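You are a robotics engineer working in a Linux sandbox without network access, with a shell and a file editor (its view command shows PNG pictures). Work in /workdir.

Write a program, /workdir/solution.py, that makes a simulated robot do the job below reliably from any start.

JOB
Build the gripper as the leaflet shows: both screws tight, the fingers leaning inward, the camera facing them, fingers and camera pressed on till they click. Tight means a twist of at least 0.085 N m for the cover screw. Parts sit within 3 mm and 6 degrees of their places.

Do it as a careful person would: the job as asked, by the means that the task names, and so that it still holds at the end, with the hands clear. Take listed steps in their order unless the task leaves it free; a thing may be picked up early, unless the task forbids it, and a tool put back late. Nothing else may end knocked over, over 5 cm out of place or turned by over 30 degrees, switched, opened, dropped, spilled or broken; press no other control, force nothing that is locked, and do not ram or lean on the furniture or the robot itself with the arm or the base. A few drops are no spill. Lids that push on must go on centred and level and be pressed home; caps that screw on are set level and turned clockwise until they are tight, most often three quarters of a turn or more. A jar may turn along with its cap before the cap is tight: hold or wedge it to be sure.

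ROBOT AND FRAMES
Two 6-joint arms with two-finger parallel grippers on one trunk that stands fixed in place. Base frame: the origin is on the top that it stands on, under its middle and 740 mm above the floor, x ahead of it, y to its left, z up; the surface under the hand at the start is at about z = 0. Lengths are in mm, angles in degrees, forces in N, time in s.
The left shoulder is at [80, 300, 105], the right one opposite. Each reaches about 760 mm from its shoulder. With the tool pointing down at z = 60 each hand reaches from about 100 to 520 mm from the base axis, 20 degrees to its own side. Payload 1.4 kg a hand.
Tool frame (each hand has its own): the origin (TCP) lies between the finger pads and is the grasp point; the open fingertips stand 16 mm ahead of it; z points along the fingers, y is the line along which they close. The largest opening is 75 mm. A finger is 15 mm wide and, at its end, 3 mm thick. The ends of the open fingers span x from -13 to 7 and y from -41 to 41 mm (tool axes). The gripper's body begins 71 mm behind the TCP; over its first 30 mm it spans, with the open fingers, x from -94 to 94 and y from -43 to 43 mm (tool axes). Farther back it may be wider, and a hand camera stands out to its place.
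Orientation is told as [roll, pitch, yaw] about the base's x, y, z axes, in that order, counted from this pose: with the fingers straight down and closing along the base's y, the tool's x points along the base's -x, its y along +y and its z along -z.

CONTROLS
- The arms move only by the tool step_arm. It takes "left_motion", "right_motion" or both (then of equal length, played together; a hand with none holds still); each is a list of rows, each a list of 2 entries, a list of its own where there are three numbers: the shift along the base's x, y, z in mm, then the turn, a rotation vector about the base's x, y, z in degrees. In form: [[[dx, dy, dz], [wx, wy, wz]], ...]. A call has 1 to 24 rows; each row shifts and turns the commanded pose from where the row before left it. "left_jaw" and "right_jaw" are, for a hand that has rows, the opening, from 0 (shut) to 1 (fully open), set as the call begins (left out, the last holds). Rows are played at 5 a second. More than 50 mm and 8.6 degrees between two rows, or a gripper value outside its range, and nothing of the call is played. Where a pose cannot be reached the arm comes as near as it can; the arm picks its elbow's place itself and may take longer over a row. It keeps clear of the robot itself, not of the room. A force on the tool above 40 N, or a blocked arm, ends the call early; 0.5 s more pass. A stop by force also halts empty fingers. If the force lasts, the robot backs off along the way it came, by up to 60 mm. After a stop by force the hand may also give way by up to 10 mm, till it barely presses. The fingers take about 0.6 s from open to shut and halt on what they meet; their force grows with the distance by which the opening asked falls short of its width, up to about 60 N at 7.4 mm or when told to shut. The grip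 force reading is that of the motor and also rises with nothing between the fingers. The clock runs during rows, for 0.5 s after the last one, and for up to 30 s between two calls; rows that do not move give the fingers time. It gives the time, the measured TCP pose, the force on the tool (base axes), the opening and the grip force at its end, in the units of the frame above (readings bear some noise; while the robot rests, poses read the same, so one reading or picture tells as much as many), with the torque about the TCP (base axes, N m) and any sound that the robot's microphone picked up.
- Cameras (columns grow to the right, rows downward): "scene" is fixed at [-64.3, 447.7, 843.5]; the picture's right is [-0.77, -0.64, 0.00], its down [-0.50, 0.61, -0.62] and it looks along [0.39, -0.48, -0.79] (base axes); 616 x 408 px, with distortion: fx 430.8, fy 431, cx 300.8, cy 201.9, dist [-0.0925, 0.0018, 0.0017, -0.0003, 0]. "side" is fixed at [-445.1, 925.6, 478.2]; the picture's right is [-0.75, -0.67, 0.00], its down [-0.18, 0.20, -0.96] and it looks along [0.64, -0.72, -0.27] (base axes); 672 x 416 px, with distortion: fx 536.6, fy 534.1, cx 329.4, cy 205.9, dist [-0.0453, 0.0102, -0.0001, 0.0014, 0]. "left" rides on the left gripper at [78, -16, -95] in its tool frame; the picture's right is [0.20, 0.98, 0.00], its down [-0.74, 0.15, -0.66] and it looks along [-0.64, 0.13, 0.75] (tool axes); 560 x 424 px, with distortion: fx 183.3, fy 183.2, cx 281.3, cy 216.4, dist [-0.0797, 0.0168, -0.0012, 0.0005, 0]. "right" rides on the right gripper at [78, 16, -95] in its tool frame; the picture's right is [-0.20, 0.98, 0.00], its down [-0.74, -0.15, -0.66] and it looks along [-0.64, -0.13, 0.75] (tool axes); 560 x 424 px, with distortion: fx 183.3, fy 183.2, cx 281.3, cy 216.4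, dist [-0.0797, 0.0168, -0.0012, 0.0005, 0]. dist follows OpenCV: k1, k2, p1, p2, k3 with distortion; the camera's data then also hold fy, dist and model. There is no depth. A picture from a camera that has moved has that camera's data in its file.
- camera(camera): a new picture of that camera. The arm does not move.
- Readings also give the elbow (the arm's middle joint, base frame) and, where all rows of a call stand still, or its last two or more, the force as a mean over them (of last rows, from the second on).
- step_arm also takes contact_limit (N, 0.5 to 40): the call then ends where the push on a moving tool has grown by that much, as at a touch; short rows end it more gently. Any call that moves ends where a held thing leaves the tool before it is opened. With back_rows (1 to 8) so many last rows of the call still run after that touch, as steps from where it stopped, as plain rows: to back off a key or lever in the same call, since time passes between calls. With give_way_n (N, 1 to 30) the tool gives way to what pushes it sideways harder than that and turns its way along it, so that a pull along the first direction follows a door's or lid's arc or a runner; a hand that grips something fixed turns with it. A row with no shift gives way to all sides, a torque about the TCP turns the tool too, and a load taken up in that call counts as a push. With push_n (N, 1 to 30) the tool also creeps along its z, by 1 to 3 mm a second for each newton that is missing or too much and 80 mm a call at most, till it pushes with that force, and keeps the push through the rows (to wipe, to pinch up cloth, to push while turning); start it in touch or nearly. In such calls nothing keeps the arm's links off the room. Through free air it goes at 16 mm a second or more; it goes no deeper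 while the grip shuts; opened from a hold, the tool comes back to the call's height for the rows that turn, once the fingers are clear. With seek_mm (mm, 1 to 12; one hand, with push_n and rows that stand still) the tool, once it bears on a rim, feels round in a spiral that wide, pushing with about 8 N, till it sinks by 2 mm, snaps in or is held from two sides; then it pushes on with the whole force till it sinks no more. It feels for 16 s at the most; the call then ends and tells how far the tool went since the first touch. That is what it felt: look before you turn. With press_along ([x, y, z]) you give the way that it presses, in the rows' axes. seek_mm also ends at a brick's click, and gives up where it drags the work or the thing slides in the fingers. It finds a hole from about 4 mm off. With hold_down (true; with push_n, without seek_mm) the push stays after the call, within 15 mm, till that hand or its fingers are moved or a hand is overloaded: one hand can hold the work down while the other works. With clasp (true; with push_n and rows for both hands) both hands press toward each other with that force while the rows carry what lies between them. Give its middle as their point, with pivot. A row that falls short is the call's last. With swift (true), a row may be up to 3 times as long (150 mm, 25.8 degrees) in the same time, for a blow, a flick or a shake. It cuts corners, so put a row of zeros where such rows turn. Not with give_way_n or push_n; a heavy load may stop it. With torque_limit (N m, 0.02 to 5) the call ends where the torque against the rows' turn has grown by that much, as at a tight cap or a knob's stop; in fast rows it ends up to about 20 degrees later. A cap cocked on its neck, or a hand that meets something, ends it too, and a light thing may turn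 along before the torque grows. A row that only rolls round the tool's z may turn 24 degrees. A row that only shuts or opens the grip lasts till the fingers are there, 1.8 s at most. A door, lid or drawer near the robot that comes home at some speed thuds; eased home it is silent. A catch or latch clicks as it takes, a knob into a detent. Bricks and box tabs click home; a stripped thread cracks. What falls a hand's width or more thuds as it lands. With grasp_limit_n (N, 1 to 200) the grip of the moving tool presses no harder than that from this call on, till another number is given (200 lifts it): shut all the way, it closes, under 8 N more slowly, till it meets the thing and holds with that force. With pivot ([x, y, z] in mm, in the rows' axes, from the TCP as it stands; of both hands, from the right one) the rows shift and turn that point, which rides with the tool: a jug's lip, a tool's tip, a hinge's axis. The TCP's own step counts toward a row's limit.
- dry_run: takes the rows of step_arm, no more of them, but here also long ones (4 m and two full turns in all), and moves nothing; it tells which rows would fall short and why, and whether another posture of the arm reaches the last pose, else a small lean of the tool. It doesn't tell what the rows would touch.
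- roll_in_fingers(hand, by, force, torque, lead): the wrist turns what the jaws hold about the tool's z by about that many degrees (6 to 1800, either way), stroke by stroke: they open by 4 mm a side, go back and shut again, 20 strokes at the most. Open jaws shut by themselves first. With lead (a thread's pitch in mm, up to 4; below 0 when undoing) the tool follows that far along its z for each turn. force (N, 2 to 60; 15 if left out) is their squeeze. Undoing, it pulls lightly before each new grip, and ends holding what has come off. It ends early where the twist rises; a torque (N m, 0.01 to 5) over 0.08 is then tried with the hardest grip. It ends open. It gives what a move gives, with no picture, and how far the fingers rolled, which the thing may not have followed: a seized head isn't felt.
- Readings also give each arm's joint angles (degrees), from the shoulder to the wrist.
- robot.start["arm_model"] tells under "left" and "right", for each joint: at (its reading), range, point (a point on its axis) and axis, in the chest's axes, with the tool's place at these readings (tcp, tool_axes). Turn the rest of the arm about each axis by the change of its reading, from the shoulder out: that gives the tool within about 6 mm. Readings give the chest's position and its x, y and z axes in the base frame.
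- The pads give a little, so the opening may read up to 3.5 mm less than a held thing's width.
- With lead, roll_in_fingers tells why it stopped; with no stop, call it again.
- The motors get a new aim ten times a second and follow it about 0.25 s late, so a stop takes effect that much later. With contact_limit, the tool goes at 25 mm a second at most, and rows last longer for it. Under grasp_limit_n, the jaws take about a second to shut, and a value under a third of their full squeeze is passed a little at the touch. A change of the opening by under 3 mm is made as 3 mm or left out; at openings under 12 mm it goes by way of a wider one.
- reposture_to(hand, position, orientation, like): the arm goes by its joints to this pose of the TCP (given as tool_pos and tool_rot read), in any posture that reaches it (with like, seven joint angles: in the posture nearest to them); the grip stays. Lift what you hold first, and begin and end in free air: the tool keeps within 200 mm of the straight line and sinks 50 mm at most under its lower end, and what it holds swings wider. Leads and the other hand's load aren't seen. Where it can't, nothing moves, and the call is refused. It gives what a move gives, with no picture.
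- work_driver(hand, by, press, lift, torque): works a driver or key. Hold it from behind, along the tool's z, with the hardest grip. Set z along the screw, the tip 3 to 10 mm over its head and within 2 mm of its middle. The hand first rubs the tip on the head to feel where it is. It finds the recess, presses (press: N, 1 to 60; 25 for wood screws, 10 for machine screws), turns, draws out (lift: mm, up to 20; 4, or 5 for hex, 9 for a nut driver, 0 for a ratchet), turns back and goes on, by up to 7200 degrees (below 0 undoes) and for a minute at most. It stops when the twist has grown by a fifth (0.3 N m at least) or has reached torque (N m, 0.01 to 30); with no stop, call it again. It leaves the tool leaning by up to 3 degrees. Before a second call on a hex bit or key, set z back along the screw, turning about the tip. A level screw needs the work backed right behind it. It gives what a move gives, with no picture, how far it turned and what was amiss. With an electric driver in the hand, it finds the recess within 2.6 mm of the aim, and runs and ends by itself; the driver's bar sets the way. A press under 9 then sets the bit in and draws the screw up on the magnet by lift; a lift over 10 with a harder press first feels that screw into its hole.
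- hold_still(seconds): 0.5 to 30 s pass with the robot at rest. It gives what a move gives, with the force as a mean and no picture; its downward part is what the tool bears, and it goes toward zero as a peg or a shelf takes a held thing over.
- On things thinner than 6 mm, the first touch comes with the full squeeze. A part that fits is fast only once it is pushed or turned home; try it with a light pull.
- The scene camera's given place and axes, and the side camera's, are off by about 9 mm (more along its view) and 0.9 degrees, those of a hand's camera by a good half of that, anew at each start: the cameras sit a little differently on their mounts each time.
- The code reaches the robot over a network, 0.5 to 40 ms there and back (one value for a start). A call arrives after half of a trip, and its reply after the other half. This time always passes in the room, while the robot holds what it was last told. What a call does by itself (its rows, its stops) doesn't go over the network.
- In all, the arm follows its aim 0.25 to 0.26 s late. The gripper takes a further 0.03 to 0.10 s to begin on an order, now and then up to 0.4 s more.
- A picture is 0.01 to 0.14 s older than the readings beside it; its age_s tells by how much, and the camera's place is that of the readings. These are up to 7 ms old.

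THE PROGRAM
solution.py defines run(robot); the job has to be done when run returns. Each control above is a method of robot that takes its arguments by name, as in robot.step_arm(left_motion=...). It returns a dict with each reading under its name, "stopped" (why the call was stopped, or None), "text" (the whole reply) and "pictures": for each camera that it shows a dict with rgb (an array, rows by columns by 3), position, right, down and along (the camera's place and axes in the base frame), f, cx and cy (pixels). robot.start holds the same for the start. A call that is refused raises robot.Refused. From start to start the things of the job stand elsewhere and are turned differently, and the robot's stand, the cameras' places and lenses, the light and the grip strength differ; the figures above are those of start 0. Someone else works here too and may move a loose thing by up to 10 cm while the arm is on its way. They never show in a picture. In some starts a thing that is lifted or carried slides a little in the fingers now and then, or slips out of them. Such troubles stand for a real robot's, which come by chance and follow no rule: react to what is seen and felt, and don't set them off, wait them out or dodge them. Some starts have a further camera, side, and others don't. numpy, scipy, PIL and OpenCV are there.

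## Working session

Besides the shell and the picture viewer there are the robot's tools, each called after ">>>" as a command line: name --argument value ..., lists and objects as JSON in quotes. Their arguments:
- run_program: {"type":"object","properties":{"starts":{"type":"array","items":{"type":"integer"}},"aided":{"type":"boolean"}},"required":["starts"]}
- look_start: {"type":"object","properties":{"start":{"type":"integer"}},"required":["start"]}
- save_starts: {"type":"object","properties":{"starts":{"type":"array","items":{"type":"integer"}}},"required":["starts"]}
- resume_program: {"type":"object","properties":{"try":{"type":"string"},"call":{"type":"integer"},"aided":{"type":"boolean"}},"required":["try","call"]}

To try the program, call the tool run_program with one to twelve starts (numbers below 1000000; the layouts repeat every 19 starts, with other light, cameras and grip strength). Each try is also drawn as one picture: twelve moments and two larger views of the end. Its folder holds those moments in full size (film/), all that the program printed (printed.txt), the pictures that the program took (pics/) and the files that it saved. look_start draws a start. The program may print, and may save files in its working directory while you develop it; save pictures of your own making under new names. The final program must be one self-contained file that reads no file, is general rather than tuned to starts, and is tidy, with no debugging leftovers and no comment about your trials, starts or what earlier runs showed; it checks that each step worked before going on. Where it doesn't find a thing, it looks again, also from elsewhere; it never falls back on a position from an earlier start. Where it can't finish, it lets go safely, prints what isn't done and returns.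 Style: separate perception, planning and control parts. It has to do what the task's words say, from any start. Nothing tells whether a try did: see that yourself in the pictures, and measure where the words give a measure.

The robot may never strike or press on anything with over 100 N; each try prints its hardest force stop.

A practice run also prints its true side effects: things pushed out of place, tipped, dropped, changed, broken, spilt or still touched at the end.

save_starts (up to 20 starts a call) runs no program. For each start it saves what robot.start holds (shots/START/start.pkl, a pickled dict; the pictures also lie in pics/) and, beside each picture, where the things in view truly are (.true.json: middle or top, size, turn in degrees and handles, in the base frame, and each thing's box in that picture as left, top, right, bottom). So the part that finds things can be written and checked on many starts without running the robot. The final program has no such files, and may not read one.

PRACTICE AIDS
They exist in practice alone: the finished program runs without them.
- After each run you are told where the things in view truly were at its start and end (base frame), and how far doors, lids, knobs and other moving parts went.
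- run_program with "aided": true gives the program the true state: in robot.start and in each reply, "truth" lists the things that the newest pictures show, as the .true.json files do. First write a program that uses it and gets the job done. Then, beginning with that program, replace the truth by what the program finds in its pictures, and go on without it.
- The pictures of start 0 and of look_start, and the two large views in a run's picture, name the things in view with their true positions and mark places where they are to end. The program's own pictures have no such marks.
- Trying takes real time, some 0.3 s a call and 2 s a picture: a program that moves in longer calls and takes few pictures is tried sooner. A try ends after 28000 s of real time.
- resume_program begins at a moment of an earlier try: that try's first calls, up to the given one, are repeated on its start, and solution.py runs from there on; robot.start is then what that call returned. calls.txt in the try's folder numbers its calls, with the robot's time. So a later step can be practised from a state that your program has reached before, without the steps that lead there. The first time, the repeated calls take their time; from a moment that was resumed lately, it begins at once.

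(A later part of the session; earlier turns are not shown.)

```bash
cd /workdir; cat src/i_plan.py
```

```text
@dataclass(eq=False)
class Grip:
    """A way to take a part where it has that width, between flat or else round sides.

    The base is a frame on the part, with y along the closing jaws. The pads cover a band from it up to bite,
    with their middle over it or lip beside it. Only a firm grip serves to fit the part.
    """
    base: np.ndarray
    width: float
    bite: float
    flat: bool = True
    lip: float = 0.0
    firm: bool = True

    def fits(self, opening):
        """Whether jaws that have stopped at that opening can be holding the part."""
        return self.width - 4 < opening < self.width + 2

    def pose(self, pitch):
        """The tool's pose in the part's axes."""
        axes = tool_axes(0, pitch)
        pad = PAD @ axes.T
        lowest = pad[:, 2].min()
        middle = pad[pad[:, 2] < lowest + self.bite].mean(0) + self.lip * axes[:, 0]
        return self.base @ frame(axes, [*-middle[:2], -lowest])


def across(low, bite, y=None, x=None, at=(0, 0), **options):
    """The grips that close along a standing part's y or x, given its width that way."""
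    return [Grip(upright(*at, low, yaw), width, bite, **options) for yaw, width in ((0, y), (180, y), (90, x), (-90, x)) if width]


def around(low, bite, width, step=30, lips=(0,)):
    return [Grip(upright(0, 0, low, yaw), width, bite, False, lip) for yaw in range(15, 375, step) for lip in lips]


def pinches(kind, up):
    """The grips for a part that lies in any way."""
    grips = []
    for point, axis, width in PINCHES[kind]:
        ways = [axis] if axis is not None else [unit(np.cross(EZ, up))] if abs(up[2]) < 0.99 else ring(unit(disc(2, sides=12)[:6]), 0)
        for way, sign, lip in itertools.product(ways, (1, -1), (0, 3, -3)):
            depth = min(np.dot(point, up) - (kind.shape.hull @ up).min() - 1.6 - abs(way @ up) * (width / 2 + 7), 6)
            if abs(way @ up) < 0.5 and depth > -1:
                x, y = unit(np.cross(sign * way, up)), sign * way
                base = frame(np.c_[x, y, np.cross(x, y)], point) @ shift([0, 0, -depth])
                grips.append(Grip(base, width, depth + 5, axis is not None, lip, kind in (SCREW, POST) and not way[2]))
    return grips


PAD = np.array([[x, 0, z] for z in np.linspace(15.5, -11, 54)
                for x in np.arange(JAW_FRONT, np.interp(-z, -JAW_PROFILE[:, 0], JAW_PROFILE[:, 1]), -0.5)])
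SPARE = 9.0
PITCHES = (-42, -35, -28, -20, -10, -4, 2, 10, 20, 30, 38, 45, 52)
GRIPS = {MOTOR: across(16, 11, 24.2, 40), PINION: around(1.6, 7.4, 27.4), RACK: across(13, 13, 12, 10),
         COVER: around(6, 9, 21.9), SCREW: around(12.8, 5, 9.9, 15, (0, 3, -3)),
         FINGER: across(4, 14, 22.1) + across(48.5, 11, 10, 6, at=(-19, 0), firm=False),
         TIP: across(7, 14, 18, 14) + across(14, 7, 18, 14, firm=False), POST: across(48, 18, 8, 14),
         CAMERA: across(12, 20, x=42) + across(14, 14, y=32, at=(0, -4))}
PINCHES = {MOTOR: [((0, 0, 16), EY, 24.2), ((0, 0, 16), EX, 40)],
           PINION: [((0, 0, 4.5), None, 27.4)],
           RACK: [((0, 0, 20), EX, 10), ((0, 0, 20), EY, 12), ((0, -7.75, 5), EY, 31.5), ((-23, -19, 5), EX, 62)],
           COVER: [((0, 0, 10), None, 21.9), ((35, 0, 2), EY, 63), ((-35, 0, 2), EY, 63)],
           SCREW: [((0, 0, 15), None, 9.9), ((0, 0, 9), EZ, 18)],
           FINGER: [((0, 0, 10), EY, 22.1), ((0, 0, 10), EX, 20), ((-19, 0, 53), EY, 10), ((-19, 0, 53), EX, 6)],
           TIP: [((0, 0, 13), EX, 14), ((0, 0, 13), EY, 18), ((0, 0, 11.5), EZ, 23)],
           POST: [((0, 0, z), axis, width) for z in (17, 68) for axis, width in ((EX, 14), (EY, 8))],
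           CAMERA: [((0, 0, 19), EX, 42), ((0, -4, 20), EY, 32), ((0, 0, 17), EZ, 34)]}


@dataclass(eq=False)
class Hold:
    """Which hand takes a part, and the tool's pose in the part's axes."""
    hand: str
    grip: Grip
    pose: np.ndarray
    liking: float


def holds_for(thing):
    """The holds that suit the way in which a thing lies."""
    grips = GRIPS[thing.kind] if thing.up[2] > 0.99 else pinches(thing.kind, thing.up)
    return [Hold(hand, grip, grip.pose(pitch), 1 - abs(pitch - 12) / 80 - abs(grip.lip) / 15 - 0.2 * (not grip.firm))
            for grip, pitch, hand in itertools.product(grips, PITCHES, HANDS)]


def approach(kind, up):
    """From how far above its hold a part is first looked at."""
    return max(np.ptp(kind.shape.hull @ up) - GRIPS[kind][0].base[2, 3] * (up[2] > 0.99) + 12, 30)


def uprightness(kind, up):
    """One for a standing part, less for one that a single turn would stand up, still less for any other."""
    if kind.apart(up, EZ) < 8:
        return 1.0
    one_turn = kind.apart(up, EZ) < 125 and any(abs(grip.base[2, 1]) < 0.5 for grip in pinches(kind, up))
    return 0.4 if one_turn else 0.16


class Room:
    """All that one arm must keep clear of just now."""

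    def __init__(self, scene, clutter, hand, postures, ignore=()):
        belief, other = scene.belief, HANDS[hand == "left"]
        self.arm, self.clutter, self.lens = belief.arm(hand), clutter, belief.mounts[hand][:3, 3]
        standing = [thing for thing in belief.things if not thing.hand and thing not in ignore]
        boxes = [(thing.pose, *corners) for thing in standing for corners in thing.kind.boxes]
        boxes += [(np.eye(4), *box(3000, 3000, -200, 0)), (np.eye(4), *box(130, 90, 0, 700, (-25, 0))),
                  (belief.arm(other).pose(postures[other]), [-105, -65, -230], [110, 65, 25])]
        self.boxes = Boxes(boxes)
        self.other = [belief.arm(other).foot, *belief.arm(other).links(postures[other])[1][0, 1:4]]
        self.load = [part_balls(thing.kind, thing.pose) for thing in belief.things if thing.hand == hand]

    def gap(self, postures, opening, loaded=False):
        """For each posture, how far the arm keeps from everything."""
        tools, points, _ = self.arm.links(postures)
        hand = carried(tools, np.vstack([hand_balls(opening, self.lens)] + self.load * loaded))
        forearm = np.stack([points[:, 2] + (points[:, 3] - points[:, 2]) * t for t in (0.4, 0.6, 0.8, 1)] + [points[:, 4]], 1)
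        balls = np.concatenate([hand, np.pad(forearm, ((0, 0), (0, 0), (0, 1)), constant_values=48)], 1)
        gap = self.boxes.gap(balls).min(1)
        if self.clutter:
            gap = np.minimum(gap, self.clutter.gap(balls).min(1) + 5)
        base = gap_to_segment(hand, np.broadcast_to(self.arm.foot, points[:, 1].shape), points[:, 1]).min(1)
        links = [(hand, points[:, 1], points[:, 2], 42)] + [(balls, a[None], b[None], 62) for a, b in zip(self.other, self.other[1:])]
        gaps = [gap_to_segment(*link).min(1) - radius for *link, radius in links]
        return np.minimum.reduce([gap, np.maximum(base - 62, 0.25 * (base - 57)), *gaps])

    def ease(self, tools, opening, rise):
        """For each pose of the tool, how easily the hand comes down to it from rise above; below zero it cannot."""
        _, first, same = np.unique(tools.round(2).reshape(-1, 16) + 0.0, axis=0, return_index=True, return_inverse=True)
        ease, tools = np.ones(len(first)), tools[first]
        for height in (rise, 0, 8, rise / 2):
            alive = np.flatnonzero(ease > 0)
            postures, spare = self.arm.solve(shift([0, 0, height]) @ tools[alive])
            good, gap = spare > 2.5, np.full(len(spare), -1.0)
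            if good.any():
                gap[good] = self.gap(postures[good], opening)
            worth = np.where(gap > -0.6, np.minimum(0.25 + gap / 3, 1) * np.minimum(0.2 + spare / 12, 1), -1)
            ease[alive] = np.minimum(ease[alive], worth)
        return ease[same.ravel()]

    def free(self, a, b, opening, margin):
        """Whether the way between two postures is clear; near its ends it may be as tight as they are."""
        postures = np.linspace(a, b, int(np.abs(a - b).max() / 1.5) + 2)
        gap = self.gap(postures, opening, True)
        places = self.arm.links(postures)[0][:, :3, 3]
        needed = [gap[k] - 1 + 0.15 * norm(places - places[k], axis=1) for k in (0, -1)]
        return (gap > np.minimum(margin, np.minimum(*needed))).all()

    def lowest(self, posture):
        balls = carried(self.arm.links(posture)[0], np.vstack([JAW_BALLS] + self.load))
        return (balls[..., 2] - balls[..., 3]).min()

    def raised(self, posture, by):
        """A posture that holds the hand higher, or as nearly so as the joints allow."""
        goal, room = self.arm.solve(shift([0, 0, by]) @ self.arm.pose(posture), posture)
        if room[0] > 2:
            return goal[0]
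        return np.clip(posture - np.array([0, 0.12, 0.07, 0, 0, 0]) * by, self.arm.low + 2, self.arm.high - 2)

    def path(self, start, goal, opening):
        """Postures that lead from start to goal, or None."""
        heights = sorted(itertools.product((0, 25, 60, 100, 150), repeat=2), key=sum)
        near = np.abs(goal - start).max() < 12
        for margin, floor in ((22, 0 if near else 70), (10, 0)):
            sides = []
            for end in (start, goal):
                tops = {by: self.raised(end, by) if by else end for by in (0, 25, 60, 100, 150)}
                sides.append({by: top for by, top in tops.items() if self.lowest(top) > floor and (
                    not by or self.gap(top, opening, True)[0] > margin and self.free(end, top, opening, margin))})
            ways = [(sides[0][a], sides[1][b]) for a, b in heights if a in sides[0] and b in sides[1]]
            for first, last in ways:
                if self.free(first, last, opening, margin):
                    return [first, last, goal]
            for (first, last), lifted in itertools.product(ways[::-1][:3], (HIGH, HIGHER, FAR)):
                over = [np.r_[end[0], lifted, end[5]] for end in (first, last)]
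                way = [first, *over, last]
                if self.gap(over, opening, True).min() > margin and all(
                        self.free(a, b, opening, margin) for a, b in zip(way, way[1:])):
                    return way + [goal]
        return self.detour([[[end, top] for top in side.values()] for end, side in zip((start, goal), sides)], opening, margin)

    def detour(self, trees, opening, margin):
        """Grows two sets of ways by random steps until one of each can be joined."""
        chance = np.random.default_rng(0)
        for turn in range(600 if all(trees) else 0):
            own, far = trees[turn % 2], trees[1 - turn % 2]
            target = np.clip(far[0][0] + chance.normal(size=6) * [40, 40, 40, 40, 15, 60], self.arm.low + 3, self.arm.high - 3)
            way = min(own, key=lambda way: norm(way[-1] - target))
            step = way[-1] + 20 * unit(target - way[-1])
            if self.gap(step, opening, True)[0] > margin and self.free(way[-1], step, opening, margin):
                own.append(way + [step])
                other = min(far, key=lambda way: norm(way[-1] - step))
                if self.free(step, other[-1], opening, margin):
                    return self.shortened((own[-1] + other[::-1])[::1 - 2 * (turn % 2)], opening, margin)
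        return None

    def shortened(self, way, opening, margin):
        """The same way without the postures that it can do without."""
        kept = [1]
        while kept[-1] < len(way) - 2:
            kept.append(next(k for k in range(len(way) - 2, kept[-1], -1)
                             if k == kept[-1] + 1 or self.free(way[kept[-1]], way[k], opening, margin)))
        return [way[k] for k in kept] + way[-1:]


HIGHER, HIGH, FAR = [-7.7, 98.2, 81.5, 90], [7.9, 82.6, 79.5, 90], [16.9, 69.6, 75.5, 90]
PARKED = np.array([-15, *HIGHER, 0])
SURVEY = np.array([[turn, *bends, twist] for bends, turn, twist in (
    (HIGH, 5, 0), (FAR, 20, -85), (FAR, 25, 100), (HIGH, 50, 50), (HIGH, 50, -40), (HIGHER, 35, 112),
    (HIGHER, 30, 0), (HIGHER, -10, -100), (HIGHER, -10, 60), (HIGHER, -30, 0))])
CLOSE_BY = np.array([[45, 0, 25], [35, 0, 48], [20, 0, 80], [10, 0, 125]])
VIEW_OPENING = 20
FROM_AFAR = np.array([[35, 0, 110], [35, 0, 150]])
SECOND_SURVEY = np.array([[turn, *FAR, twist] for turn, twist in itertools.product((25, 42, 60), (-60, 0, 60))])


@dataclass
class Move:
    """A thing that lies with that side up is taken in a hold, to the wanted place of that number or else to a spot."""
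    merit: float
    thing: Thing = None
    up: np.ndarray = None
    hold: Hold = None
    place: int = None
    spot: np.ndarray = None


class Planner:
    """Chooses holds and ways for carrying a part from where it stands to where it is wanted."""
    STROKE_STEP = 7.5

    def __init__(self, scene, postures):
        self.scene, self.postures, self.clutter = scene, postures, None
        self.attempts = []

    def room(self, hand):
        return Room(self.scene, self.clutter, hand, self.postures)

    def free_room(self, hand, ignore=()):
        """The room that the arm has once the other stands aside."""
        return Room(self.scene, self.clutter, hand, dict.fromkeys(HANDS, PARKED), ignore)

    def merits(self, thing, holds, poses, rise, wanted=True):
        """How well each of the wanted holds can take or leave the thing at each pose; below zero it cannot."""
        merits, groups, poses = np.full((len(poses), len(holds)), -1.0), {}, np.array(poses)
        part = Boxes([(np.eye(4), *corners) for corners in thing.kind.boxes])
        for k in np.flatnonzero(np.broadcast_to(wanted, len(holds))):
            groups.setdefault((holds[k].hand, holds[k].grip.width), []).append(k)
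        for (hand, width), columns in groups.items():
            room, held = self.free_room(hand, [thing]), np.array([holds[k].pose for k in columns])
            tools = poses[:, None] @ held
            fit = (tools[..., 2, 2] < -0.2) & (np.abs(tools[..., 2, 1]) < 0.55)
            for up in np.unique(poses[:, 2, :3].round(3) + 0.0, axis=0):
                lifted = np.vstack([shift(up * height) @ held for height in (0, 5, 12, 25)])
                clear = part.gap(carried(lifted, hand_balls(width + SPARE, room.lens))).min(1).reshape(4, -1).min(0) > 0.5
                fit[norm(poses[:, 2, :3] - up, axis=1) < 0.002] &= clear
            block = np.full(fit.shape, -1.0)
            block[fit] = room.ease(tools[fit], width + SPARE, rise)
            merits[:, columns] = block
        return merits

    def likings(self, holds):
        """How much each hold is liked: less if it resembles one that has been tried for this seat."""
        likings, axes = np.array([hold.liking for hold in holds]), np.array([hold.pose[:3, :3] for hold in holds])
        for tried in self.attempts:
            unlike = Rotation.from_matrix(tried.pose[:3, :3].T @ axes).magnitude()
            likings *= np.where([hold.hand == tried.hand for hold in holds], 0.5 + 0.5 * ramp(unlike, 0, 0.7), 1)
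        return likings

    def spots(self, thing):
        """Free places on the table to set a thing down, those that both hands reach well first."""
        places = np.array(list(itertools.product(range(150, 480, 40), range(-360, 361, 40), [30])), float)
        here = self.scene.belief.located(thing, self.postures)[0][:3, 3]
        balls = np.c_[places, np.full(len(places), thing.kind.shape.radius)]
        gap = np.minimum(self.scene.boxes(thing).gap(balls), self.clutter.gap(balls))
        cost = norm(places[:, :2] - [260, 0], axis=1) + 0.3 * norm(places - here, axis=1) - 3 * np.minimum(gap, 60)
        return [places[k, :2] for k in np.argsort(cost) if gap[k] > 15]

    @staticmethod
    def layings(kind, spot, up):
        """The poses, all round, in which a part lies that way on a spot of the table."""
        return [upright(*spot, 0, yaw) @ kind.lying(up) for yaw in range(0, 360, 30)]

    def resting_place(self, move):
        """A pose on the table in which a held thing can be left as it was taken."""
        kind, up = move.thing.kind, move.up
        for spot in self.spots(move.thing):
            poses = self.layings(kind, spot, up)
            merits = self.merits(move.thing, [move.hold], poses, approach(kind, up))
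            if merits.max() > 0.15:
                return poses[merits.argmax()]
        raise Trouble(f"there is no room to set the {kind.name} down")

    def choose(self, things, places, rise):
        """The best way to bring one of the things toward one of the places: straight there, or to a spot for a new hold."""
        best, options = Move(0.0), []
        for thing in things:
            holds = holds_for(thing)
            if holds:
                likings = self.likings(holds)
                take = likings * self.merits(thing, holds, [thing.pose], approach(thing.kind, thing.up))[0]
                leave = likings * self.merits(thing, holds, places, rise, [hold.grip.firm for hold in holds])
                merits = np.minimum(take, leave)
                where, how = np.unravel_index(merits.argmax(), merits.shape)
                if merits.max() > best.merit:
                    best = Move(merits.max(), thing, thing.up, holds[how], place=where)
                options.append((thing, holds, take, leave.max(0)))
        for thing, holds, take, leave in options:
            best = self.regrasp(best, thing, holds, take, leave) if thing.up[2] > 0.99 else self.turn_over(best, thing, holds, take)
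        return best

    def regrasp(self, best, thing, holds, take, leave):
        """A better move, if there is one, that stands a thing where a hold that leads to its seat can take it."""
        for spot in self.spots(thing)[::2][:12]:
            if best.merit >= 0.33 * min(take.max(), leave.max()):
                break
            poses = self.layings(thing.kind, spot, EZ)
            there = self.merits(thing, holds, poses, approach(thing.kind, EZ), (take > 0) | (leave > 0))
            merits = 0.4 * np.minimum(np.minimum(take, there), np.minimum(there, leave).max(1, keepdims=True))
            where, how = np.unravel_index(merits.argmax(), merits.shape)
            if merits.max() > best.merit:
                best = Move(merits.max(), thing, EZ, holds[how], spot=poses[where])
        return best

    def turn_over(self, best, thing, holds, take):
        """A better move, if there is one, that leaves a fallen thing so that it topples more nearly upright, or lies more freely."""
        kind, now = thing.kind, uprightness(thing.kind, thing.up)
        axes = {tuple(hold.pose[:3, 1].round(2) * sign + 0.0) for hold, merit in zip(holds, take) if merit > 0 for sign in (1, -1)}
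        ups = np.array([*kind.rests, *(rot(unit(axis) * turn) @ thing.up for axis in sorted(axes) for turn in range(0, 140, 10))])
        ends = kind.toppled(ups)
        sure = np.mean([angle_between(kind.toppled(unit(ups + 0.12 * way)), ends) < 25 for way in directions(8)], 0)
        gains = np.array([uprightness(kind, end) for end in ends])
        worths = 0.4 * np.where(gains > now, gains, 0.2 * gains) * (1 - angle_between(ups, ends) / 100) * sure ** 3
        spots = self.spots(thing)[::3][:4]
        for k, spot in itertools.product(np.argsort(-worths, kind="stable"), spots):
            if best.merit < 0.8 * worths[k] * take.max():
                poses = self.layings(kind, spot, ups[k])
                merits = worths[k] * np.minimum(take, self.merits(thing, holds, poses, approach(kind, ups[k]), take > 0))
                where, how = np.unravel_index(merits.argmax(), merits.shape)
                if merits.max() > best.merit:
                    best = Move(merits.max(), thing, thing.up, holds[how], spot=poses[where])
        return best

    def hiding_places(self, near):
        """Patches of the table to look at for a missing thing, and from how many sides."""
        housing = self.scene.housing.pose
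        if near is not None:
            yield ring(disc(90, near[:2]), 10), 4
            yield from ((ring(disc(60, place), 10), 2) for place in disc(220, near[:2], 5))
        yield apply(housing, ring(oblong(110, 50), RIM + 10)), 2
        for x, y, length, width in ((0, 55, 130, 40), (0, -50, 130, 30), (78, 0, 25, 90), (-78, 0, 25, 90)):
            yield apply(housing, ring(oblong(length, width, 10, (x, y)), 15)), 2
        for holder in self.scene.all(HOLDER):
            for x, y, length, width in ((0, 38, 170, 10), (0, -38, 170, 10), (93, 0, 10, 60), (-93, 0, 10, 60)):
                yield apply(holder.pose, ring(oblong(length, width, 4, (x, y)), 15)), 2
        for x, y in itertools.product((470, 310, 150), range(-400, 401, 160)):
            yield ring(disc(120, (x, y)), 10), 2

    def viewpoints(self, points, targets, but=None):
        """Hands and poses that have the points at one of the targets in the tool's axes: the best, then those from other sides."""
        middle, found = points.mean(0), []
        stands = itertools.product(range(0, 360, 30), (5, 22, 38), targets)
        tools = np.array([frame(tool_axes(yaw, pitch), middle) @ shift(-target) for yaw, pitch, target in stands])
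        for hand in HANDS:
            room = self.free_room(hand)
            postures, spare = room.arm.solve(tools)
            for tool in tools[(spare > 3) & (room.gap(postures, VIEW_OPENING) > 12)]:
                eye = apply(tool, room.lens)
                found.append([self.scene.bared(eye, points, but).mean() / norm(eye - middle), unit(eye - middle), hand, tool])
        while found:
            _, side, hand, tool = found.pop(int(np.argmax([view[0] for view in found])))
            yield hand, tool
            for view in found:
                view[0] *= 0.3 + 0.7 * ramp(norm(view[1] - side), 0, 0.8)

    def stroke(self, screw, place):
        """The hand that can turn a screw farthest in one go, and its poses on the way, clockwise."""
        headings, best = np.arange(360, 0, -self.STROKE_STEP), (None, [])
        for pitch, hand in itertools.product((0, 7, 14), HANDS):
            tools = np.array([place @ Grip(upright(0, 0, 14.4, heading), 9.9, 4).pose(pitch) for heading in headings])
            room = self.free_room(hand, [screw])
            postures, spare = room.arm.solve(tools)
            good = (spare > 4) & (room.gap(postures, 21) > -0.5)
            high = room.arm.solve(shift([0, 0, 25]) @ tools)[1] > 2
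            for first in np.flatnonzero(good & high):
                rows = list(itertools.takewhile(lambda k: good[k], np.roll(np.arange(len(good)), -first)[:24]))
                while rows and not high[rows[-1]]:
                    rows.pop()
                if len(rows) > len(best[1]) + pitch / 4:
                    best = hand, tools[rows]
        return best
```

```bash
cd /workdir; cat src/j_control.py
```

```text
# ----------------------------------------------------------------------------
# Control
# ----------------------------------------------------------------------------

FULL_OPENING = 75.0
STILL = [[0.0, 0.0, 0.0], [0.0, 0.0, 0.0]]


class Trouble(Exception):
    """A step did not work out."""


class Hopeless(Exception):
    """Trying again would be of no use."""


class Rig:
    """The robot's newest readings, and its cameras."""

    def __init__(self, robot, belief):
        self.robot, self.belief = robot, belief
        self.postures, self.openings = {}, {}
        self.note(robot.start)

    def note(self, reading):
        self.reading = reading
        for hand in HANDS:
            self.postures[hand] = self.belief.posture(reading, hand)
            self.openings[hand] = reading[hand + "_opening"]

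    def picture(self, hand, reply=None):
        reply = reply or self.robot.camera(camera=hand)
        picture = Picture(reply["pictures"][hand], hand, dict(self.postures), dict(self.openings))
        self.belief.moved(hand, picture.postures[hand])
        self.belief.aim(picture)
        return picture


class Arm:
    """Moves one arm by its joints, and makes up for their softness and friction."""
    STIFFNESS = np.radians([80, 80, 80, 10, 10, 10])
    FRICTION = np.array([0.2, 0.34, 0.32, 0.27, 0.28, 0.22])

    def __init__(self, rig, hand):
        self.rig, self.hand, self.chain = rig, hand, rig.belief.chains[hand]
        self.aim, self.sounds = self.posture, []
        self.sag, self.sag_doubt = np.zeros(6), 0.1
        self.stiff = False

    @property
    def posture(self):
        return self.rig.postures[self.hand]

    @property
    def opening(self):
        return self.rig.openings[self.hand]

    @property
    def true(self):
        return self.rig.belief.arm(self.hand)

    @property
    def pose(self):
        return self.true.pose(self.posture)

    @property
    def force(self):
        reading = self.rig.reading
        return np.array(reading.get(self.hand + "_mean force", reading[self.hand + "_contact_force"]))

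    def play(self, aims, rest=0, opening=None, **options):
        """Plays one row for each aim, and some still ones; tells whether a torque limit ended them."""
        aims = [self.aim, *aims]
        aims = aims[:1] + [aim for a, b in zip(aims, aims[1:]) for aim in np.linspace(a, b, self.rows_for(a, b) + 1)[1:]]
        aims += aims[-1:] * rest
        if opening is not None:
            options[self.hand + "_jaw"] = float(np.clip(opening / FULL_OPENING, 0, 1))
        for first in range(0, len(aims) - 1, 24):
            batch = aims[first:first + 25]
            poses = self.chain.links(batch)[0]
            rows = [[(b[:3, 3] - a[:3, 3]).round(5).tolist(), rotvec(b[:3, :3] @ a[:3, :3].T).round(5).tolist()]
                    for a, b in zip(poses, poses[1:])]
            try:
                reply = self.rig.robot.step_arm(**{self.hand + "_motion": rows}, **options)
            except self.rig.robot.Refused as refusal:
                raise Trouble(f"the {self.hand} arm refused a move: {refusal}") from refusal
            self.rig.note(reply)
            self.sounds += [sound for sound in ("snap", "click") if sound in str(reply.get("heard"))]
            stopped = reply["stopped"] or next((key for key in reply if "out of reach" in key), None)
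            if stopped:
                self.aim, self.sag_doubt = self.posture, 0.3
                if "torque" in stopped:
                    return True
                raise Trouble(f"the {self.hand} arm fell short: {stopped}")
            self.aim = batch[-1]
        return False

    def rows_for(self, start, goal):
        a, b = self.chain.links([start, goal])[0]
        return int(max(norm(b[:3, 3] - a[:3, 3]) / 48, norm(rotvec(b[:3, :3] @ a[:3, :3].T)) / 8.4)) + 1

    def eased(self, start, goal, pace):
        """Aims from start to goal that begin and end gently and go at most pace mm a row."""
        poses = self.chain.links(np.linspace(start, goal, 13))[0]
        length = max(max(norm(b[:3, 3] - a[:3, 3]) / pace, norm(rotvec(b[:3, :3] @ a[:3, :3].T)) / 8)
                     for a, b in zip(poses, poses[1:])) * 12
        if length < 1:
            return [goal] * bool(length > 1e-6)
        count = int(length) + 3
        steps = np.minimum(np.minimum(np.arange(count) + 0.7, count - np.arange(count) - 0.3), 2)
        return list(start + (goal - start) * (np.cumsum(steps) / steps.sum())[:, None])

    def drag(self, lead):
        """How far friction keeps the joints behind an aim that led them by so much."""
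        return self.FRICTION * np.tanh(lead / 0.5)

    def learn_sag(self, before):
        """Notes where the joints hang in free air, after a move from that posture."""
        self.sag_doubt += 0.001 + (0.02 * norm(self.posture - before)) ** 2
        gain = self.sag_doubt / (self.sag_doubt + 0.025)
        self.sag = self.sag + gain * (self.aim - self.posture - self.drag(self.aim - self.sag - before) - self.sag)
        self.sag_doubt *= 1 - gain

    def aim_for(self, posture, start):
        """The aim that brings the joints from start to that posture in free air."""
        lead = posture - start
        for _ in range(4):
            lead = posture - start + self.drag(lead)
        return start + self.sag + lead

    def travel(self, path, opening=None, pace=40):
        stops = [self.posture]
        for posture in path:
            if np.abs(posture - stops[-1]).max() > 1e-3:
                stops.append(posture)
        ends = [self.aim] + [self.aim_for(b, a) for a, b in zip(stops, stops[1:])]
        self.play([aim for a, b in zip(ends, ends[1:]) for aim in self.eased(a, b, pace)], 1, opening)
        self.learn_sag(stops[max(len(stops) - 2, 0)])

    def solve(self, goal):
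        (posture,), (room,) = self.true.solve(goal, self.posture)
        if room < 0.3:
            raise Trouble(f"the {self.hand} arm cannot reach that far")
        return posture

    def toward(self, goal):
        """One move toward a pose in free air."""
        before = self.posture
        aims = self.eased(self.aim, self.aim_for(self.solve(goal), before), 12)
        self.play(aims, int(not aims))
        self.learn_sag(before)

    def miss(self, goal, point):
        """By how much a point of the tool, and the tool's axes, fall short of a goal."""
        pose = self.pose
        return np.r_[apply(goal, point) - apply(pose, point), rotvec(goal[:3, :3] @ pose[:3, :3].T)]

    def settle(self, goal, within=1.0, point=(0, 0, 10), tries=6):
        """Moves toward a pose again and again, until a point of the tool lies close to where it should."""
        for _ in range(tries):
            self.toward(goal)
            miss = self.miss(goal, point)
            if norm(miss[:2]) < within and abs(miss[2]) < max(within, 0.8) and norm(miss[3:]) < 0.6 + 0.3 * within:
                return True
        return False

    def strain(self, force, point, torque=(0, 0, 0)):
        """How far the joints' aims must lead them for the tool to exert a force at a point."""
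        rates = self.true.rates(self.posture, point)
        return (np.degrees(rates[:, :3]) @ force / 1000 + rates[:, 3:] @ torque) / self.STIFFNESS

    def slide(self, poses, rest=1, **options):
        """Leads the tool through poses, one a row, without minding whether it can follow."""
        postures, room = self.true.solve(poses, self.posture)
        if room.min() < 0:
            raise Trouble(f"the {self.hand} arm cannot reach that far")
        lead = self.aim_for(postures[-1], self.posture) - postures[-1]
        return self.play(list(postures + lead), rest, **options)

    def rise(self, height):
        """Goes straight up, gently at first, and no farther than the joints allow."""
        start = self.pose
        poses = np.array([shift([0, 0, height * share]) @ start for share in (0.07, 0.17, 0.33, 0.53, 0.75, 0.92, 1)])
        poses = poses[self.true.solve(poses, self.posture)[1] > 0.5]
        if len(poses):
            self.slide(poses)

    def twist_through(self, tools):
        """Turns what the jaws hold through these poses; tells up to which one, and the torque (N m) that then held against it."""
        stopped = self.slide(tools[1:len(tools) - 4 * self.stiff], 0, torque_limit=0.2)
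        reached = int(np.argmax((tools[:, :3, :3] * self.pose[:3, :3]).sum((1, 2))))
        self.stiff = stopped or self.rig.reading[self.hand + "_moment"][2] > 0.12
        if not self.stiff or reached + 4 >= len(tools):
            return reached, 0.0
        twists = []
        for reached in range(reached + 1, reached + 5):
            self.slide(tools[reached:reached + 1], 0)
            twists.append(self.rig.reading[self.hand + "_moment"][2])
        log("twists", reached, twists)
        return reached, np.mean(twists[1:])

    def push(self, pose, force, point, rest=2, pace=6):
        """Holds the tool at a pose and presses downward at a point of it."""
        aim = self.solve(pose) + self.sag + self.strain(-force * EZ, apply(pose, point))
        self.play(self.eased(self.aim, aim, pace), rest)

    def relax(self):
        """Ends all pushing where the tool stands."""
        self.play(self.eased(self.aim, self.posture + self.sag, 10), 1)

    def jaws(self, opening, rows=2, **options):
        self.play([], rows, opening, **options)
        return self.opening
```

```bash
cd /workdir; cat src/k_job.py
```

```text
# ----------------------------------------------------------------------------
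# The job
# ----------------------------------------------------------------------------

LOOSE_KINDS = (HOLDER, COVER, RACK, CAMERA, TIP, PINION, MOTOR, FINGER, SCREW)
THREAD = 6.0
TIGHT = 0.14
SEARCH = np.array([0.55 * np.sqrt(max(k - 2, 0)) * np.array([np.cos(2.4 * k), np.sin(2.4 * k)]) for k in range(18)])


@dataclass(eq=False)
class Seat:
    """Where a part belongs on the one under it.

    On its way there it can catch on ledges so many mm higher, and it takes a shove (N) to pass them.
    It is pressed home with up to push (N), or else let go drop mm higher.
    """
    name: str
    kind: Kind
    under: "Seat"
    pose: np.ndarray
    ledges: tuple
    shove: float = 0.0
    push: float = 8.0
    clicks: bool = False
    drop: float = 0.0
    thing: Thing = None

    @property
    def place(self):
        return self.under.thing.pose @ self.pose


def leaflet(housing):
    """The seats, in the order of the leaflet."""
    base = Seat("housing", HOUSING, None, np.eye(4), (), thing=housing)
    motor = Seat("motor", MOTOR, base, shift([0, 0, 24.3]), (27.7,), push=0, drop=13)
    pinion = Seat("pinion", PINION, motor, shift([0, 0, 28]), (10,))
    racks = [Seat(f"{which} slide", RACK, base, upright(x, 0, TRAY, turn), (10.5,))
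             for which, x, turn in (("first", 36, 0), ("second", -36, 180))]
    cover = Seat("cover", COVER, base, shift([0, 0, RIM]), (17.5, 4))
    screws = [Seat(f"{which} screw", SCREW, base, shift([0, y, LID - 12 + THREAD]), (6,), push=4)
              for which, y in (("first", 32), ("second", -32))]
    fingers = [Seat(rack.name.replace("slide", "finger"), FINGER, rack, shift([0, 0, 15.5]), (12,), push=34, clicks=True)
               for rack in racks]
    tips = [Seat(finger.name + "tip", TIP, finger, shift([-19, 0, 46]), (12,), shove=12, push=20) for finger in fingers]
    post = Seat("camera post", POST, base, shift([0, 53, 32.2]), (20,))
    camera = Seat("camera", CAMERA, post, shift([0, 0, 74.8]), (10,), push=34, clicks=True)
    return [motor, pinion, *racks, cover, *screws, *fingers, *tips, post, camera]


class Handler:
    """Looks for parts, takes them and sets them down."""

    def __init__(self, robot):
        self.scene = Scene(robot.start)
        self.belief = self.scene.belief
        self.rig = Rig(robot, self.belief)
        self.arms = {hand: Arm(self.rig, hand) for hand in HANDS}
        self.planner = Planner(self.scene, self.rig.postures)
        self.move, self.picture, self.lost = None, None, []

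    def survey(self):
        """Looks over the whole table with each hand in turn."""
        for hand, arm in self.arms.items():
            self.scene.pictures.append(self.rig.picture(hand, self.rig.robot.start))
            self.scene.see_own_hand(self.scene.pictures[-1])
            arm.travel([arm.solve(shift([-48, 0, 56]) @ turned_about(arm.pose[:3, 3], [0, -8, 0]) @ arm.pose)], 10)
            arm.travel([PARKED])
        for hand, arm in self.arms.items():
            for postures in SURVEY, SECOND_SURVEY:
                for posture in postures:
                    arm.travel([posture])
                    self.scene.pictures.append(self.rig.picture(hand))
                self.scene.see_own_hand(self.scene.pictures[-1])
                arm.travel([PARKED])
                if self.scene.locate_housing(hand):
                    break
            else:
                raise Trouble("the housing is not to be seen")

    def take_stock(self):
        for kind in LOOSE_KINDS:
            self.scene.search(kind)
            if kind is HOLDER and self.scene.all(HOLDER):
                self.scene.find_post(self.scene.pictures)
        self.planner.clutter = Clutter(self.scene)
        self.lost = [(kind, None) for kind in LOOSE_KINDS for _ in range(kind.count - len(self.scene.all(kind)))]

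    def look(self, hand, *things):
        """Takes a picture and follows the things in it; tells whether it showed the last one."""
        self.picture = self.rig.picture(hand)
        fits = [self.scene.follow(thing, self.picture) for thing in things]
        self.fits = [f and round(f.agreement, 2) for f in fits]  # dev
        return bool(fits[-1])

    def views(self, points, targets, count, but=None):
        """Takes so many pictures of the points, one by one and from different sides."""
        for hand, tool in itertools.islice(self.planner.viewpoints(points, targets, but), count + 4):
            if count == 0:
                return
            try:
                self.go(self.arms[hand], tool, VIEW_OPENING)
            except Trouble as trouble:
                print(trouble)
                continue
            self.look(hand, self.scene.housing)
            count -= 1
            yield self.picture

    def inspect(self, thing, times=1):
        """Looks at a thing from close by, from several sides if need be; tells whether it is where it should be."""
        seen = 0
        for picture in self.views(thing.points, CLOSE_BY, times + 1, thing):
            seen += bool(self.scene.follow(thing, picture))
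            log("inspect", thing.kind.name, picture.hand, seen)
            snap(self, [thing])
            if seen == times:
                break
        return seen > 0

    def examine(self, thing):
        """Finds out anew how a thing lies; tells whether it is there at all."""
        found = self.scene.reconsider(thing, list(self.views(thing.points, CLOSE_BY, 4, thing)))
        log("examined", found, truth_of(self, thing))
        snap(self, [thing])
        return found

    def hunt(self, kind, near=None):
        """Looks for a missing thing: around where it was last known to be, then everywhere."""
        pictures, cleared = [], []
        for points, count in self.planner.hiding_places(near):
            pictures += self.views(points, FROM_AFAR, count)
            suspects = self.scene.suspects(kind, pictures[-8:], cleared)
            log("hunt", kind.name, points.mean(0), len(pictures), self.scene.debug)
            for suspect in suspects[:2]:
                thing = self.belief.add(kind, suspect.pose, np.eye(6))
                if self.examine(thing):
                    if kind is HOLDER:
                        self.scene.find_post(pictures)
                    return True
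                cleared.append(thing.middle)
                self.belief.things.remove(thing)
        return False

    def lose(self, thing):
        """Forgets how a thing lies, and notes that it has to be looked for."""
        self.lost.append((thing.kind, self.belief.located(thing, self.rig.postures)[0][:3, 3]))
        self.belief.things.remove(thing)

    def recover(self):
        while self.lost:
            self.hunt(*self.lost.pop(0))

    def go(self, arm, goal, opening=None):
        """Brings the hand to a pose by a clear way, the other arm standing aside."""
        for other in self.arms.values():
            if other is not arm:
                self.park(other)
        (posture,), (room,) = arm.true.solve(goal)
        if room < 1:
            raise Trouble(f"the {arm.hand} arm cannot reach that far")
        self.reach(arm, posture, opening)

    def park(self, arm):
        if np.abs(arm.posture - PARKED).max() > 5:
            self.reach(arm, PARKED)

    def reach(self, arm, posture, opening=None):
        path = self.planner.room(arm.hand).path(arm.posture, posture, max(opening or 0, arm.opening))
        if path is None:
            raise Trouble(f"no clear way for the {arm.hand} arm")
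        arm.travel(path, opening)

    def pick(self, move):
        """Comes down on a thing, looking again and again, and lifts it."""
        thing, hold, hand = move.thing, move.hold, move.hold.hand
        arm, housing, rise = self.arms[hand], self.scene.housing, approach(thing.kind, move.up)

        def above(height):
            return shift([0, 0, height]) @ thing.pose @ hold.pose

        def come_over():
            self.go(arm, above(rise), hold.grip.width + SPARE)
            return self.look(hand, housing, thing)

        self.belief.loosen(thing, level_spread(thing.kind, thing.pose, 2, 2, 0, 0, 0, 3))
        hidden = self.scene.bared(apply(above(rise), self.belief.mounts[hand][:3, 3]), thing.points, thing).mean() < 0.6
        if hidden or not come_over():
            if not self.inspect(thing, 2):
                self.lose(thing)
                raise Trouble("it is not where it was")
            come_over()
        log("over", self.fits, hidden, truth_of(self, thing))
        snap(self, [thing])
        arm.settle(above(12), 2)
        self.look(hand, housing, thing)
        arm.settle(above(3), 1.2)
        arm.settle(above(0), 0.8)
        self.look(hand, housing, thing)
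        if not hold.grip.fits(arm.jaws(0, 4)):
            log("missed", arm.opening, truth_of(self, thing))
            self.lose(thing)
            arm.jaws(hold.grip.width + SPARE, 3)
            arm.rise(rise)
            raise Trouble("it was not between the fingers")
        self.belief.hand_over(thing, hand, self.rig.postures)
        self.belief.clamp(thing, hold)
        self.move = move
        arm.rise(30)
        self.look(hand, thing)
        log("lifted", as_step(hold.pose @ thing.pose), self.fits, arm.opening, truth_of(self, thing))

    def let_go(self, arm, thing):
        self.belief.hand_over(thing, None, self.rig.postures)
        self.move = None
        arm.jaws(arm.opening + SPARE, 3)
        arm.rise(approach(thing.kind, thing.up))

    def set_down(self, arm, thing, spot):
        """Leaves a held thing on the table; if it may topple, it is looked for anew."""
        def goal(height):
            return shift([0, 0, height]) @ spot @ inv(thing.pose)

        self.go(arm, goal(25))
        self.look(arm.hand, self.scene.housing, thing)
        arm.settle(goal(4), 2, thing.middle)
        arm.slide([goal(height) for height in np.linspace(3, -4, 8)], 2)
        log("set down", as_step(inv(spot) @ arm.pose @ thing.pose), arm.force)
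        arm.relax()
        self.let_go(arm, thing)
        if spot[2, 2] < 0.99:
            self.lose(thing)
        else:
            self.belief.reset(thing, upright(*thing.pose[:2, 3], 0, yaw_of(thing.pose)), spread(1.5, 1.5, 0.1, 0.1, 0.1, 2))
            thing.clear = self.look(arm.hand, thing)
            snap(self, [thing])

    def empty_hands(self):
        """Sets down what a hand still holds, or notes that it has slipped out."""
        if self.move:
            move, arm = self.move, self.arms[self.move.hold.hand]
            if move.hold.grip.fits(arm.jaws(0)):
                arm.rise(30)
                self.set_down(arm, move.thing, self.planner.resting_place(move))
                move.thing.clear = False
            else:
                print(f"The {move.thing.kind.name} has slipped out of the fingers.")
                self.move = None
                self.lose(move.thing)
                arm.rise(40)


class Builder(Handler):
    """Fits the parts, one seat after the other."""

    def __init__(self, robot):
        super().__init__(robot)
        self.seats, self.done = [], []

    def build(self):
        if not self.seats:
            self.survey()
            checkpoint(self, "survey")
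            self.take_stock()
            self.seats = leaflet(self.scene.housing)
            checkpoint(self, "stock")
        for seat in self.seats:
            if seat.name in self.done:  # dev
                continue  # dev
            self.planner.attempts = []
            self.persist(self.fit, seat)
            if seat.kind is SCREW:
                self.persist(self.tighten, seat)
            self.done.append(seat.name)
            checkpoint(self, seat.name.replace(" ", ""))

    def persist(self, step, seat):
        """Tries a step until it has worked, clearing up after each failure."""
        for _ in range(12):
            try:
                self.empty_hands()
                return step(seat)
            except Trouble as trouble:
                print(f"{seat.name}: {trouble}")
        raise Hopeless(f"the {seat.name} could not be fitted")

    def loose(self, kind):
        """The things of a kind that are still to be fitted, each of them well known."""
        for thing in self.scene.all(kind):
            if not thing.fitted and not thing.clear and not self.examine(thing):
                self.lose(thing)
        self.recover()
        if all(thing.fitted for thing in self.scene.all(kind)) and not self.hunt(kind):
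            raise Hopeless(f"the {kind.name} is nowhere to be seen")
        return [thing for thing in self.scene.all(kind) if not thing.fitted]

    def fit(self, seat):
        """Brings a part to its seat, by way of spots on the table if it needs another hold."""
        turns = seat.kind.likenesses
        for _ in range(5):
            things = self.loose(seat.kind)
            move = self.planner.choose(things, seat.place @ shift([0, 0, seat.drop]) @ turns, seat.ledges[0] - seat.drop + 12)
            if not move.thing:
                raise Trouble("no hand can take it there")
            log(seat.name, move.merit, move.hold.hand, move.hold.grip, move.hold.liking, move.up, move.place, move.spot is not None and (move.spot[:2, 3], move.spot[2, :3]))
            arm = self.arms[move.hold.hand]
            self.planner.attempts.append(move.hold)
            self.pick(move)
            if move.spot is None:
                self.insert(arm, move.thing, seat, turns[move.place])
                return self.release(arm, move.thing, seat)
            self.set_down(arm, move.thing, move.spot)
        raise Trouble("no hold leads to the seat")

    def insert(self, arm, thing, seat, turn):
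        """Lowers a held part past each ledge, lifting it and trying a little aside where it catches, and presses it home."""
        marks = list(dict.fromkeys([self.scene.housing, seat.under.thing, thing]))

        def held():
            return thing.pose @ inv(turn)

        def goal(height, aside=(0, 0)):
            return seat.place @ shift([*aside, height]) @ inv(held())

        def offset():
            return (inv(seat.place) @ arm.pose @ held())[:3, 3]

        def press(force):
            arm.push(goal(offset()[2], offset()[:2] / 2), force, held()[:3, 3])

        self.go(arm, goal(seat.ledges[0] + 12))
        self.look(arm.hand, *marks)
        log("arrived", self.fits, offset(), arm.opening, truth_of(self, thing))
        arm.sounds.clear()
        for ledge in seat.ledges:
            drift = np.zeros(2)
            for aside in SEARCH:
                arm.settle(goal(ledge + 2.5, aside - drift), 0.7, held()[:3, 3])
                self.look(arm.hand, *marks)
                snap(self, marks[::-1]) if not aside.any() else 0
                arm.slide([goal(ledge + height, aside - drift) for height in np.linspace(1.5, -7, 9)], 2)
                drift += 0.4 * (offset()[:2] - aside)
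                if seat.shove:
                    press(seat.shove)
                log("tried", self.fits, aside, offset(), arm.force)
                if offset()[2] < ledge - min(3, 0.55 * ledge) - 0.17 * seat.shove:
                    break
            else:
                raise Trouble("it does not go in")
        aside = offset()[:2] / 2
        arm.slide([goal(height, aside) for height in np.linspace(offset()[2] - 3, seat.drop - (not seat.drop), 6)], 2)
        for force in np.linspace(0, seat.push, int(seat.push / 4) + 1)[1:]:
            if seat.clicks and arm.sounds:
                break
            press(force)
        log("pushed", seat.push and force, offset(), arm.force, arm.sounds)
        arm.relax()
        log("relaxed", offset(), arm.force)
        if seat.clicks and not arm.sounds:
            raise Trouble("it does not click")

    def release(self, arm, thing, seat):
        """Lets go of a part in its seat, and makes sure that it sits there."""
        self.let_go(arm, thing)
        self.belief.relabel(thing, seat.kind.alignment(thing.pose, seat.place))
        thing.pose = thing.pose @ shift([0, 0, -seat.drop])
        self.belief.loosen(thing, spread(2, 2, 2, 2, 2, 2))
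        self.belief.assume(partial(self.belief.relative, thing, seat.under.thing, self.rig.postures),
                           seat.pose, [0.5, 0.5, 1.5, 0.5, 0.5, 1 if seat.kind.period else 30])
        thing.fitted = True
        seen = self.look(arm.hand, self.scene.housing, thing) or self.inspect(thing) or self.examine(thing)
        log("left", self.fits, as_step(inv(seat.place) @ thing.pose), truth_of(self, thing))
        snap(self, [thing, seat.under.thing])
        if not seen and self.hunt(thing.kind, thing.middle):
            self.belief.things.remove(thing)
            raise Trouble("it has fallen off its seat")
        self.belief.relabel(thing, seat.kind.alignment(thing.pose, seat.place))
        off = as_step(inv(seat.place) @ thing.pose)
        if norm(off[:3]) > 2.7 or norm(off[3:]) > 15:
            thing.fitted = False
            raise Trouble("it does not sit right")
        seat.thing = thing

    def tighten(self, seat):
        """Turns a screw down with the fingers until it twists back hard."""
        housing, screw, home = seat.under.thing, seat.thing, seat.pose @ shift([0, 0, -THREAD])
        hand, tools = self.planner.stroke(screw, housing.pose @ home)
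        if len(tools) < 6:
            raise Trouble("there is no room to turn it")
        arm, stroke, turned = self.arms[hand], inv(housing.pose) @ tools, 0.0
        self.go(arm, shift([0, 0, 25]) @ tools[0], 20)
        self.look(hand, housing, screw)
        tools = housing.pose @ stroke
        twists = [0.0, 0.0]
        while turned < 360 * THREAD + 1200:
            arm.settle(tools[0], 1.2)
            arm.jaws(0, 4)
            reached, twist = arm.twist_through(shift([0, 0, -3 * (turned < 300)]) @ tools)
            turned, twists = turned + max(reached, 3) * Planner.STROKE_STEP, [twists[1], twist]
            arm.relax()
            arm.jaws(20)
            if min(twists) > TIGHT:
                break
            arm.slide(tools[reached::-1], 0)
        log("turned", hand, len(tools), turned, twists, arm.sounds)
        arm.rise(25)
        self.belief.loosen(screw, spread(0.2, 0.2, 3, 0.1, 0.1, 1))
        screw.pose = housing.pose @ home @ shift([0, 0, max(THREAD - turned / 360, 0) / 2])
        seen = self.look(hand, housing, screw) or self.inspect(screw)
        height = (inv(housing.pose @ home) @ screw.pose)[2, 3]
        log("tight", self.fits, height, truth_of(self, screw))
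        snap(self, [screw, housing])
        if min(twists) <= TIGHT or not seen or height > 1.8:
            raise Trouble("it is not tight yet")

    def withdraw(self):
        """Leaves both hands empty and clear of everything."""
        for step in (self.empty_hands, self.empty_hands, *(partial(self.park, arm) for arm in self.arms.values())):
            try:
                step()
            except Trouble as trouble:
                print(trouble)


def run(robot):
    builder = Builder(robot)
    try:
        builder.build()
    except (Trouble, Hopeless) as trouble:
        left = [seat.name for seat in builder.seats if seat.name not in builder.done]
        print(f"Not finished, as {trouble}. Still to do: {', '.join(left) or 'everything'}.")
    else:
        print("The gripper is built.")
    builder.withdraw()
```

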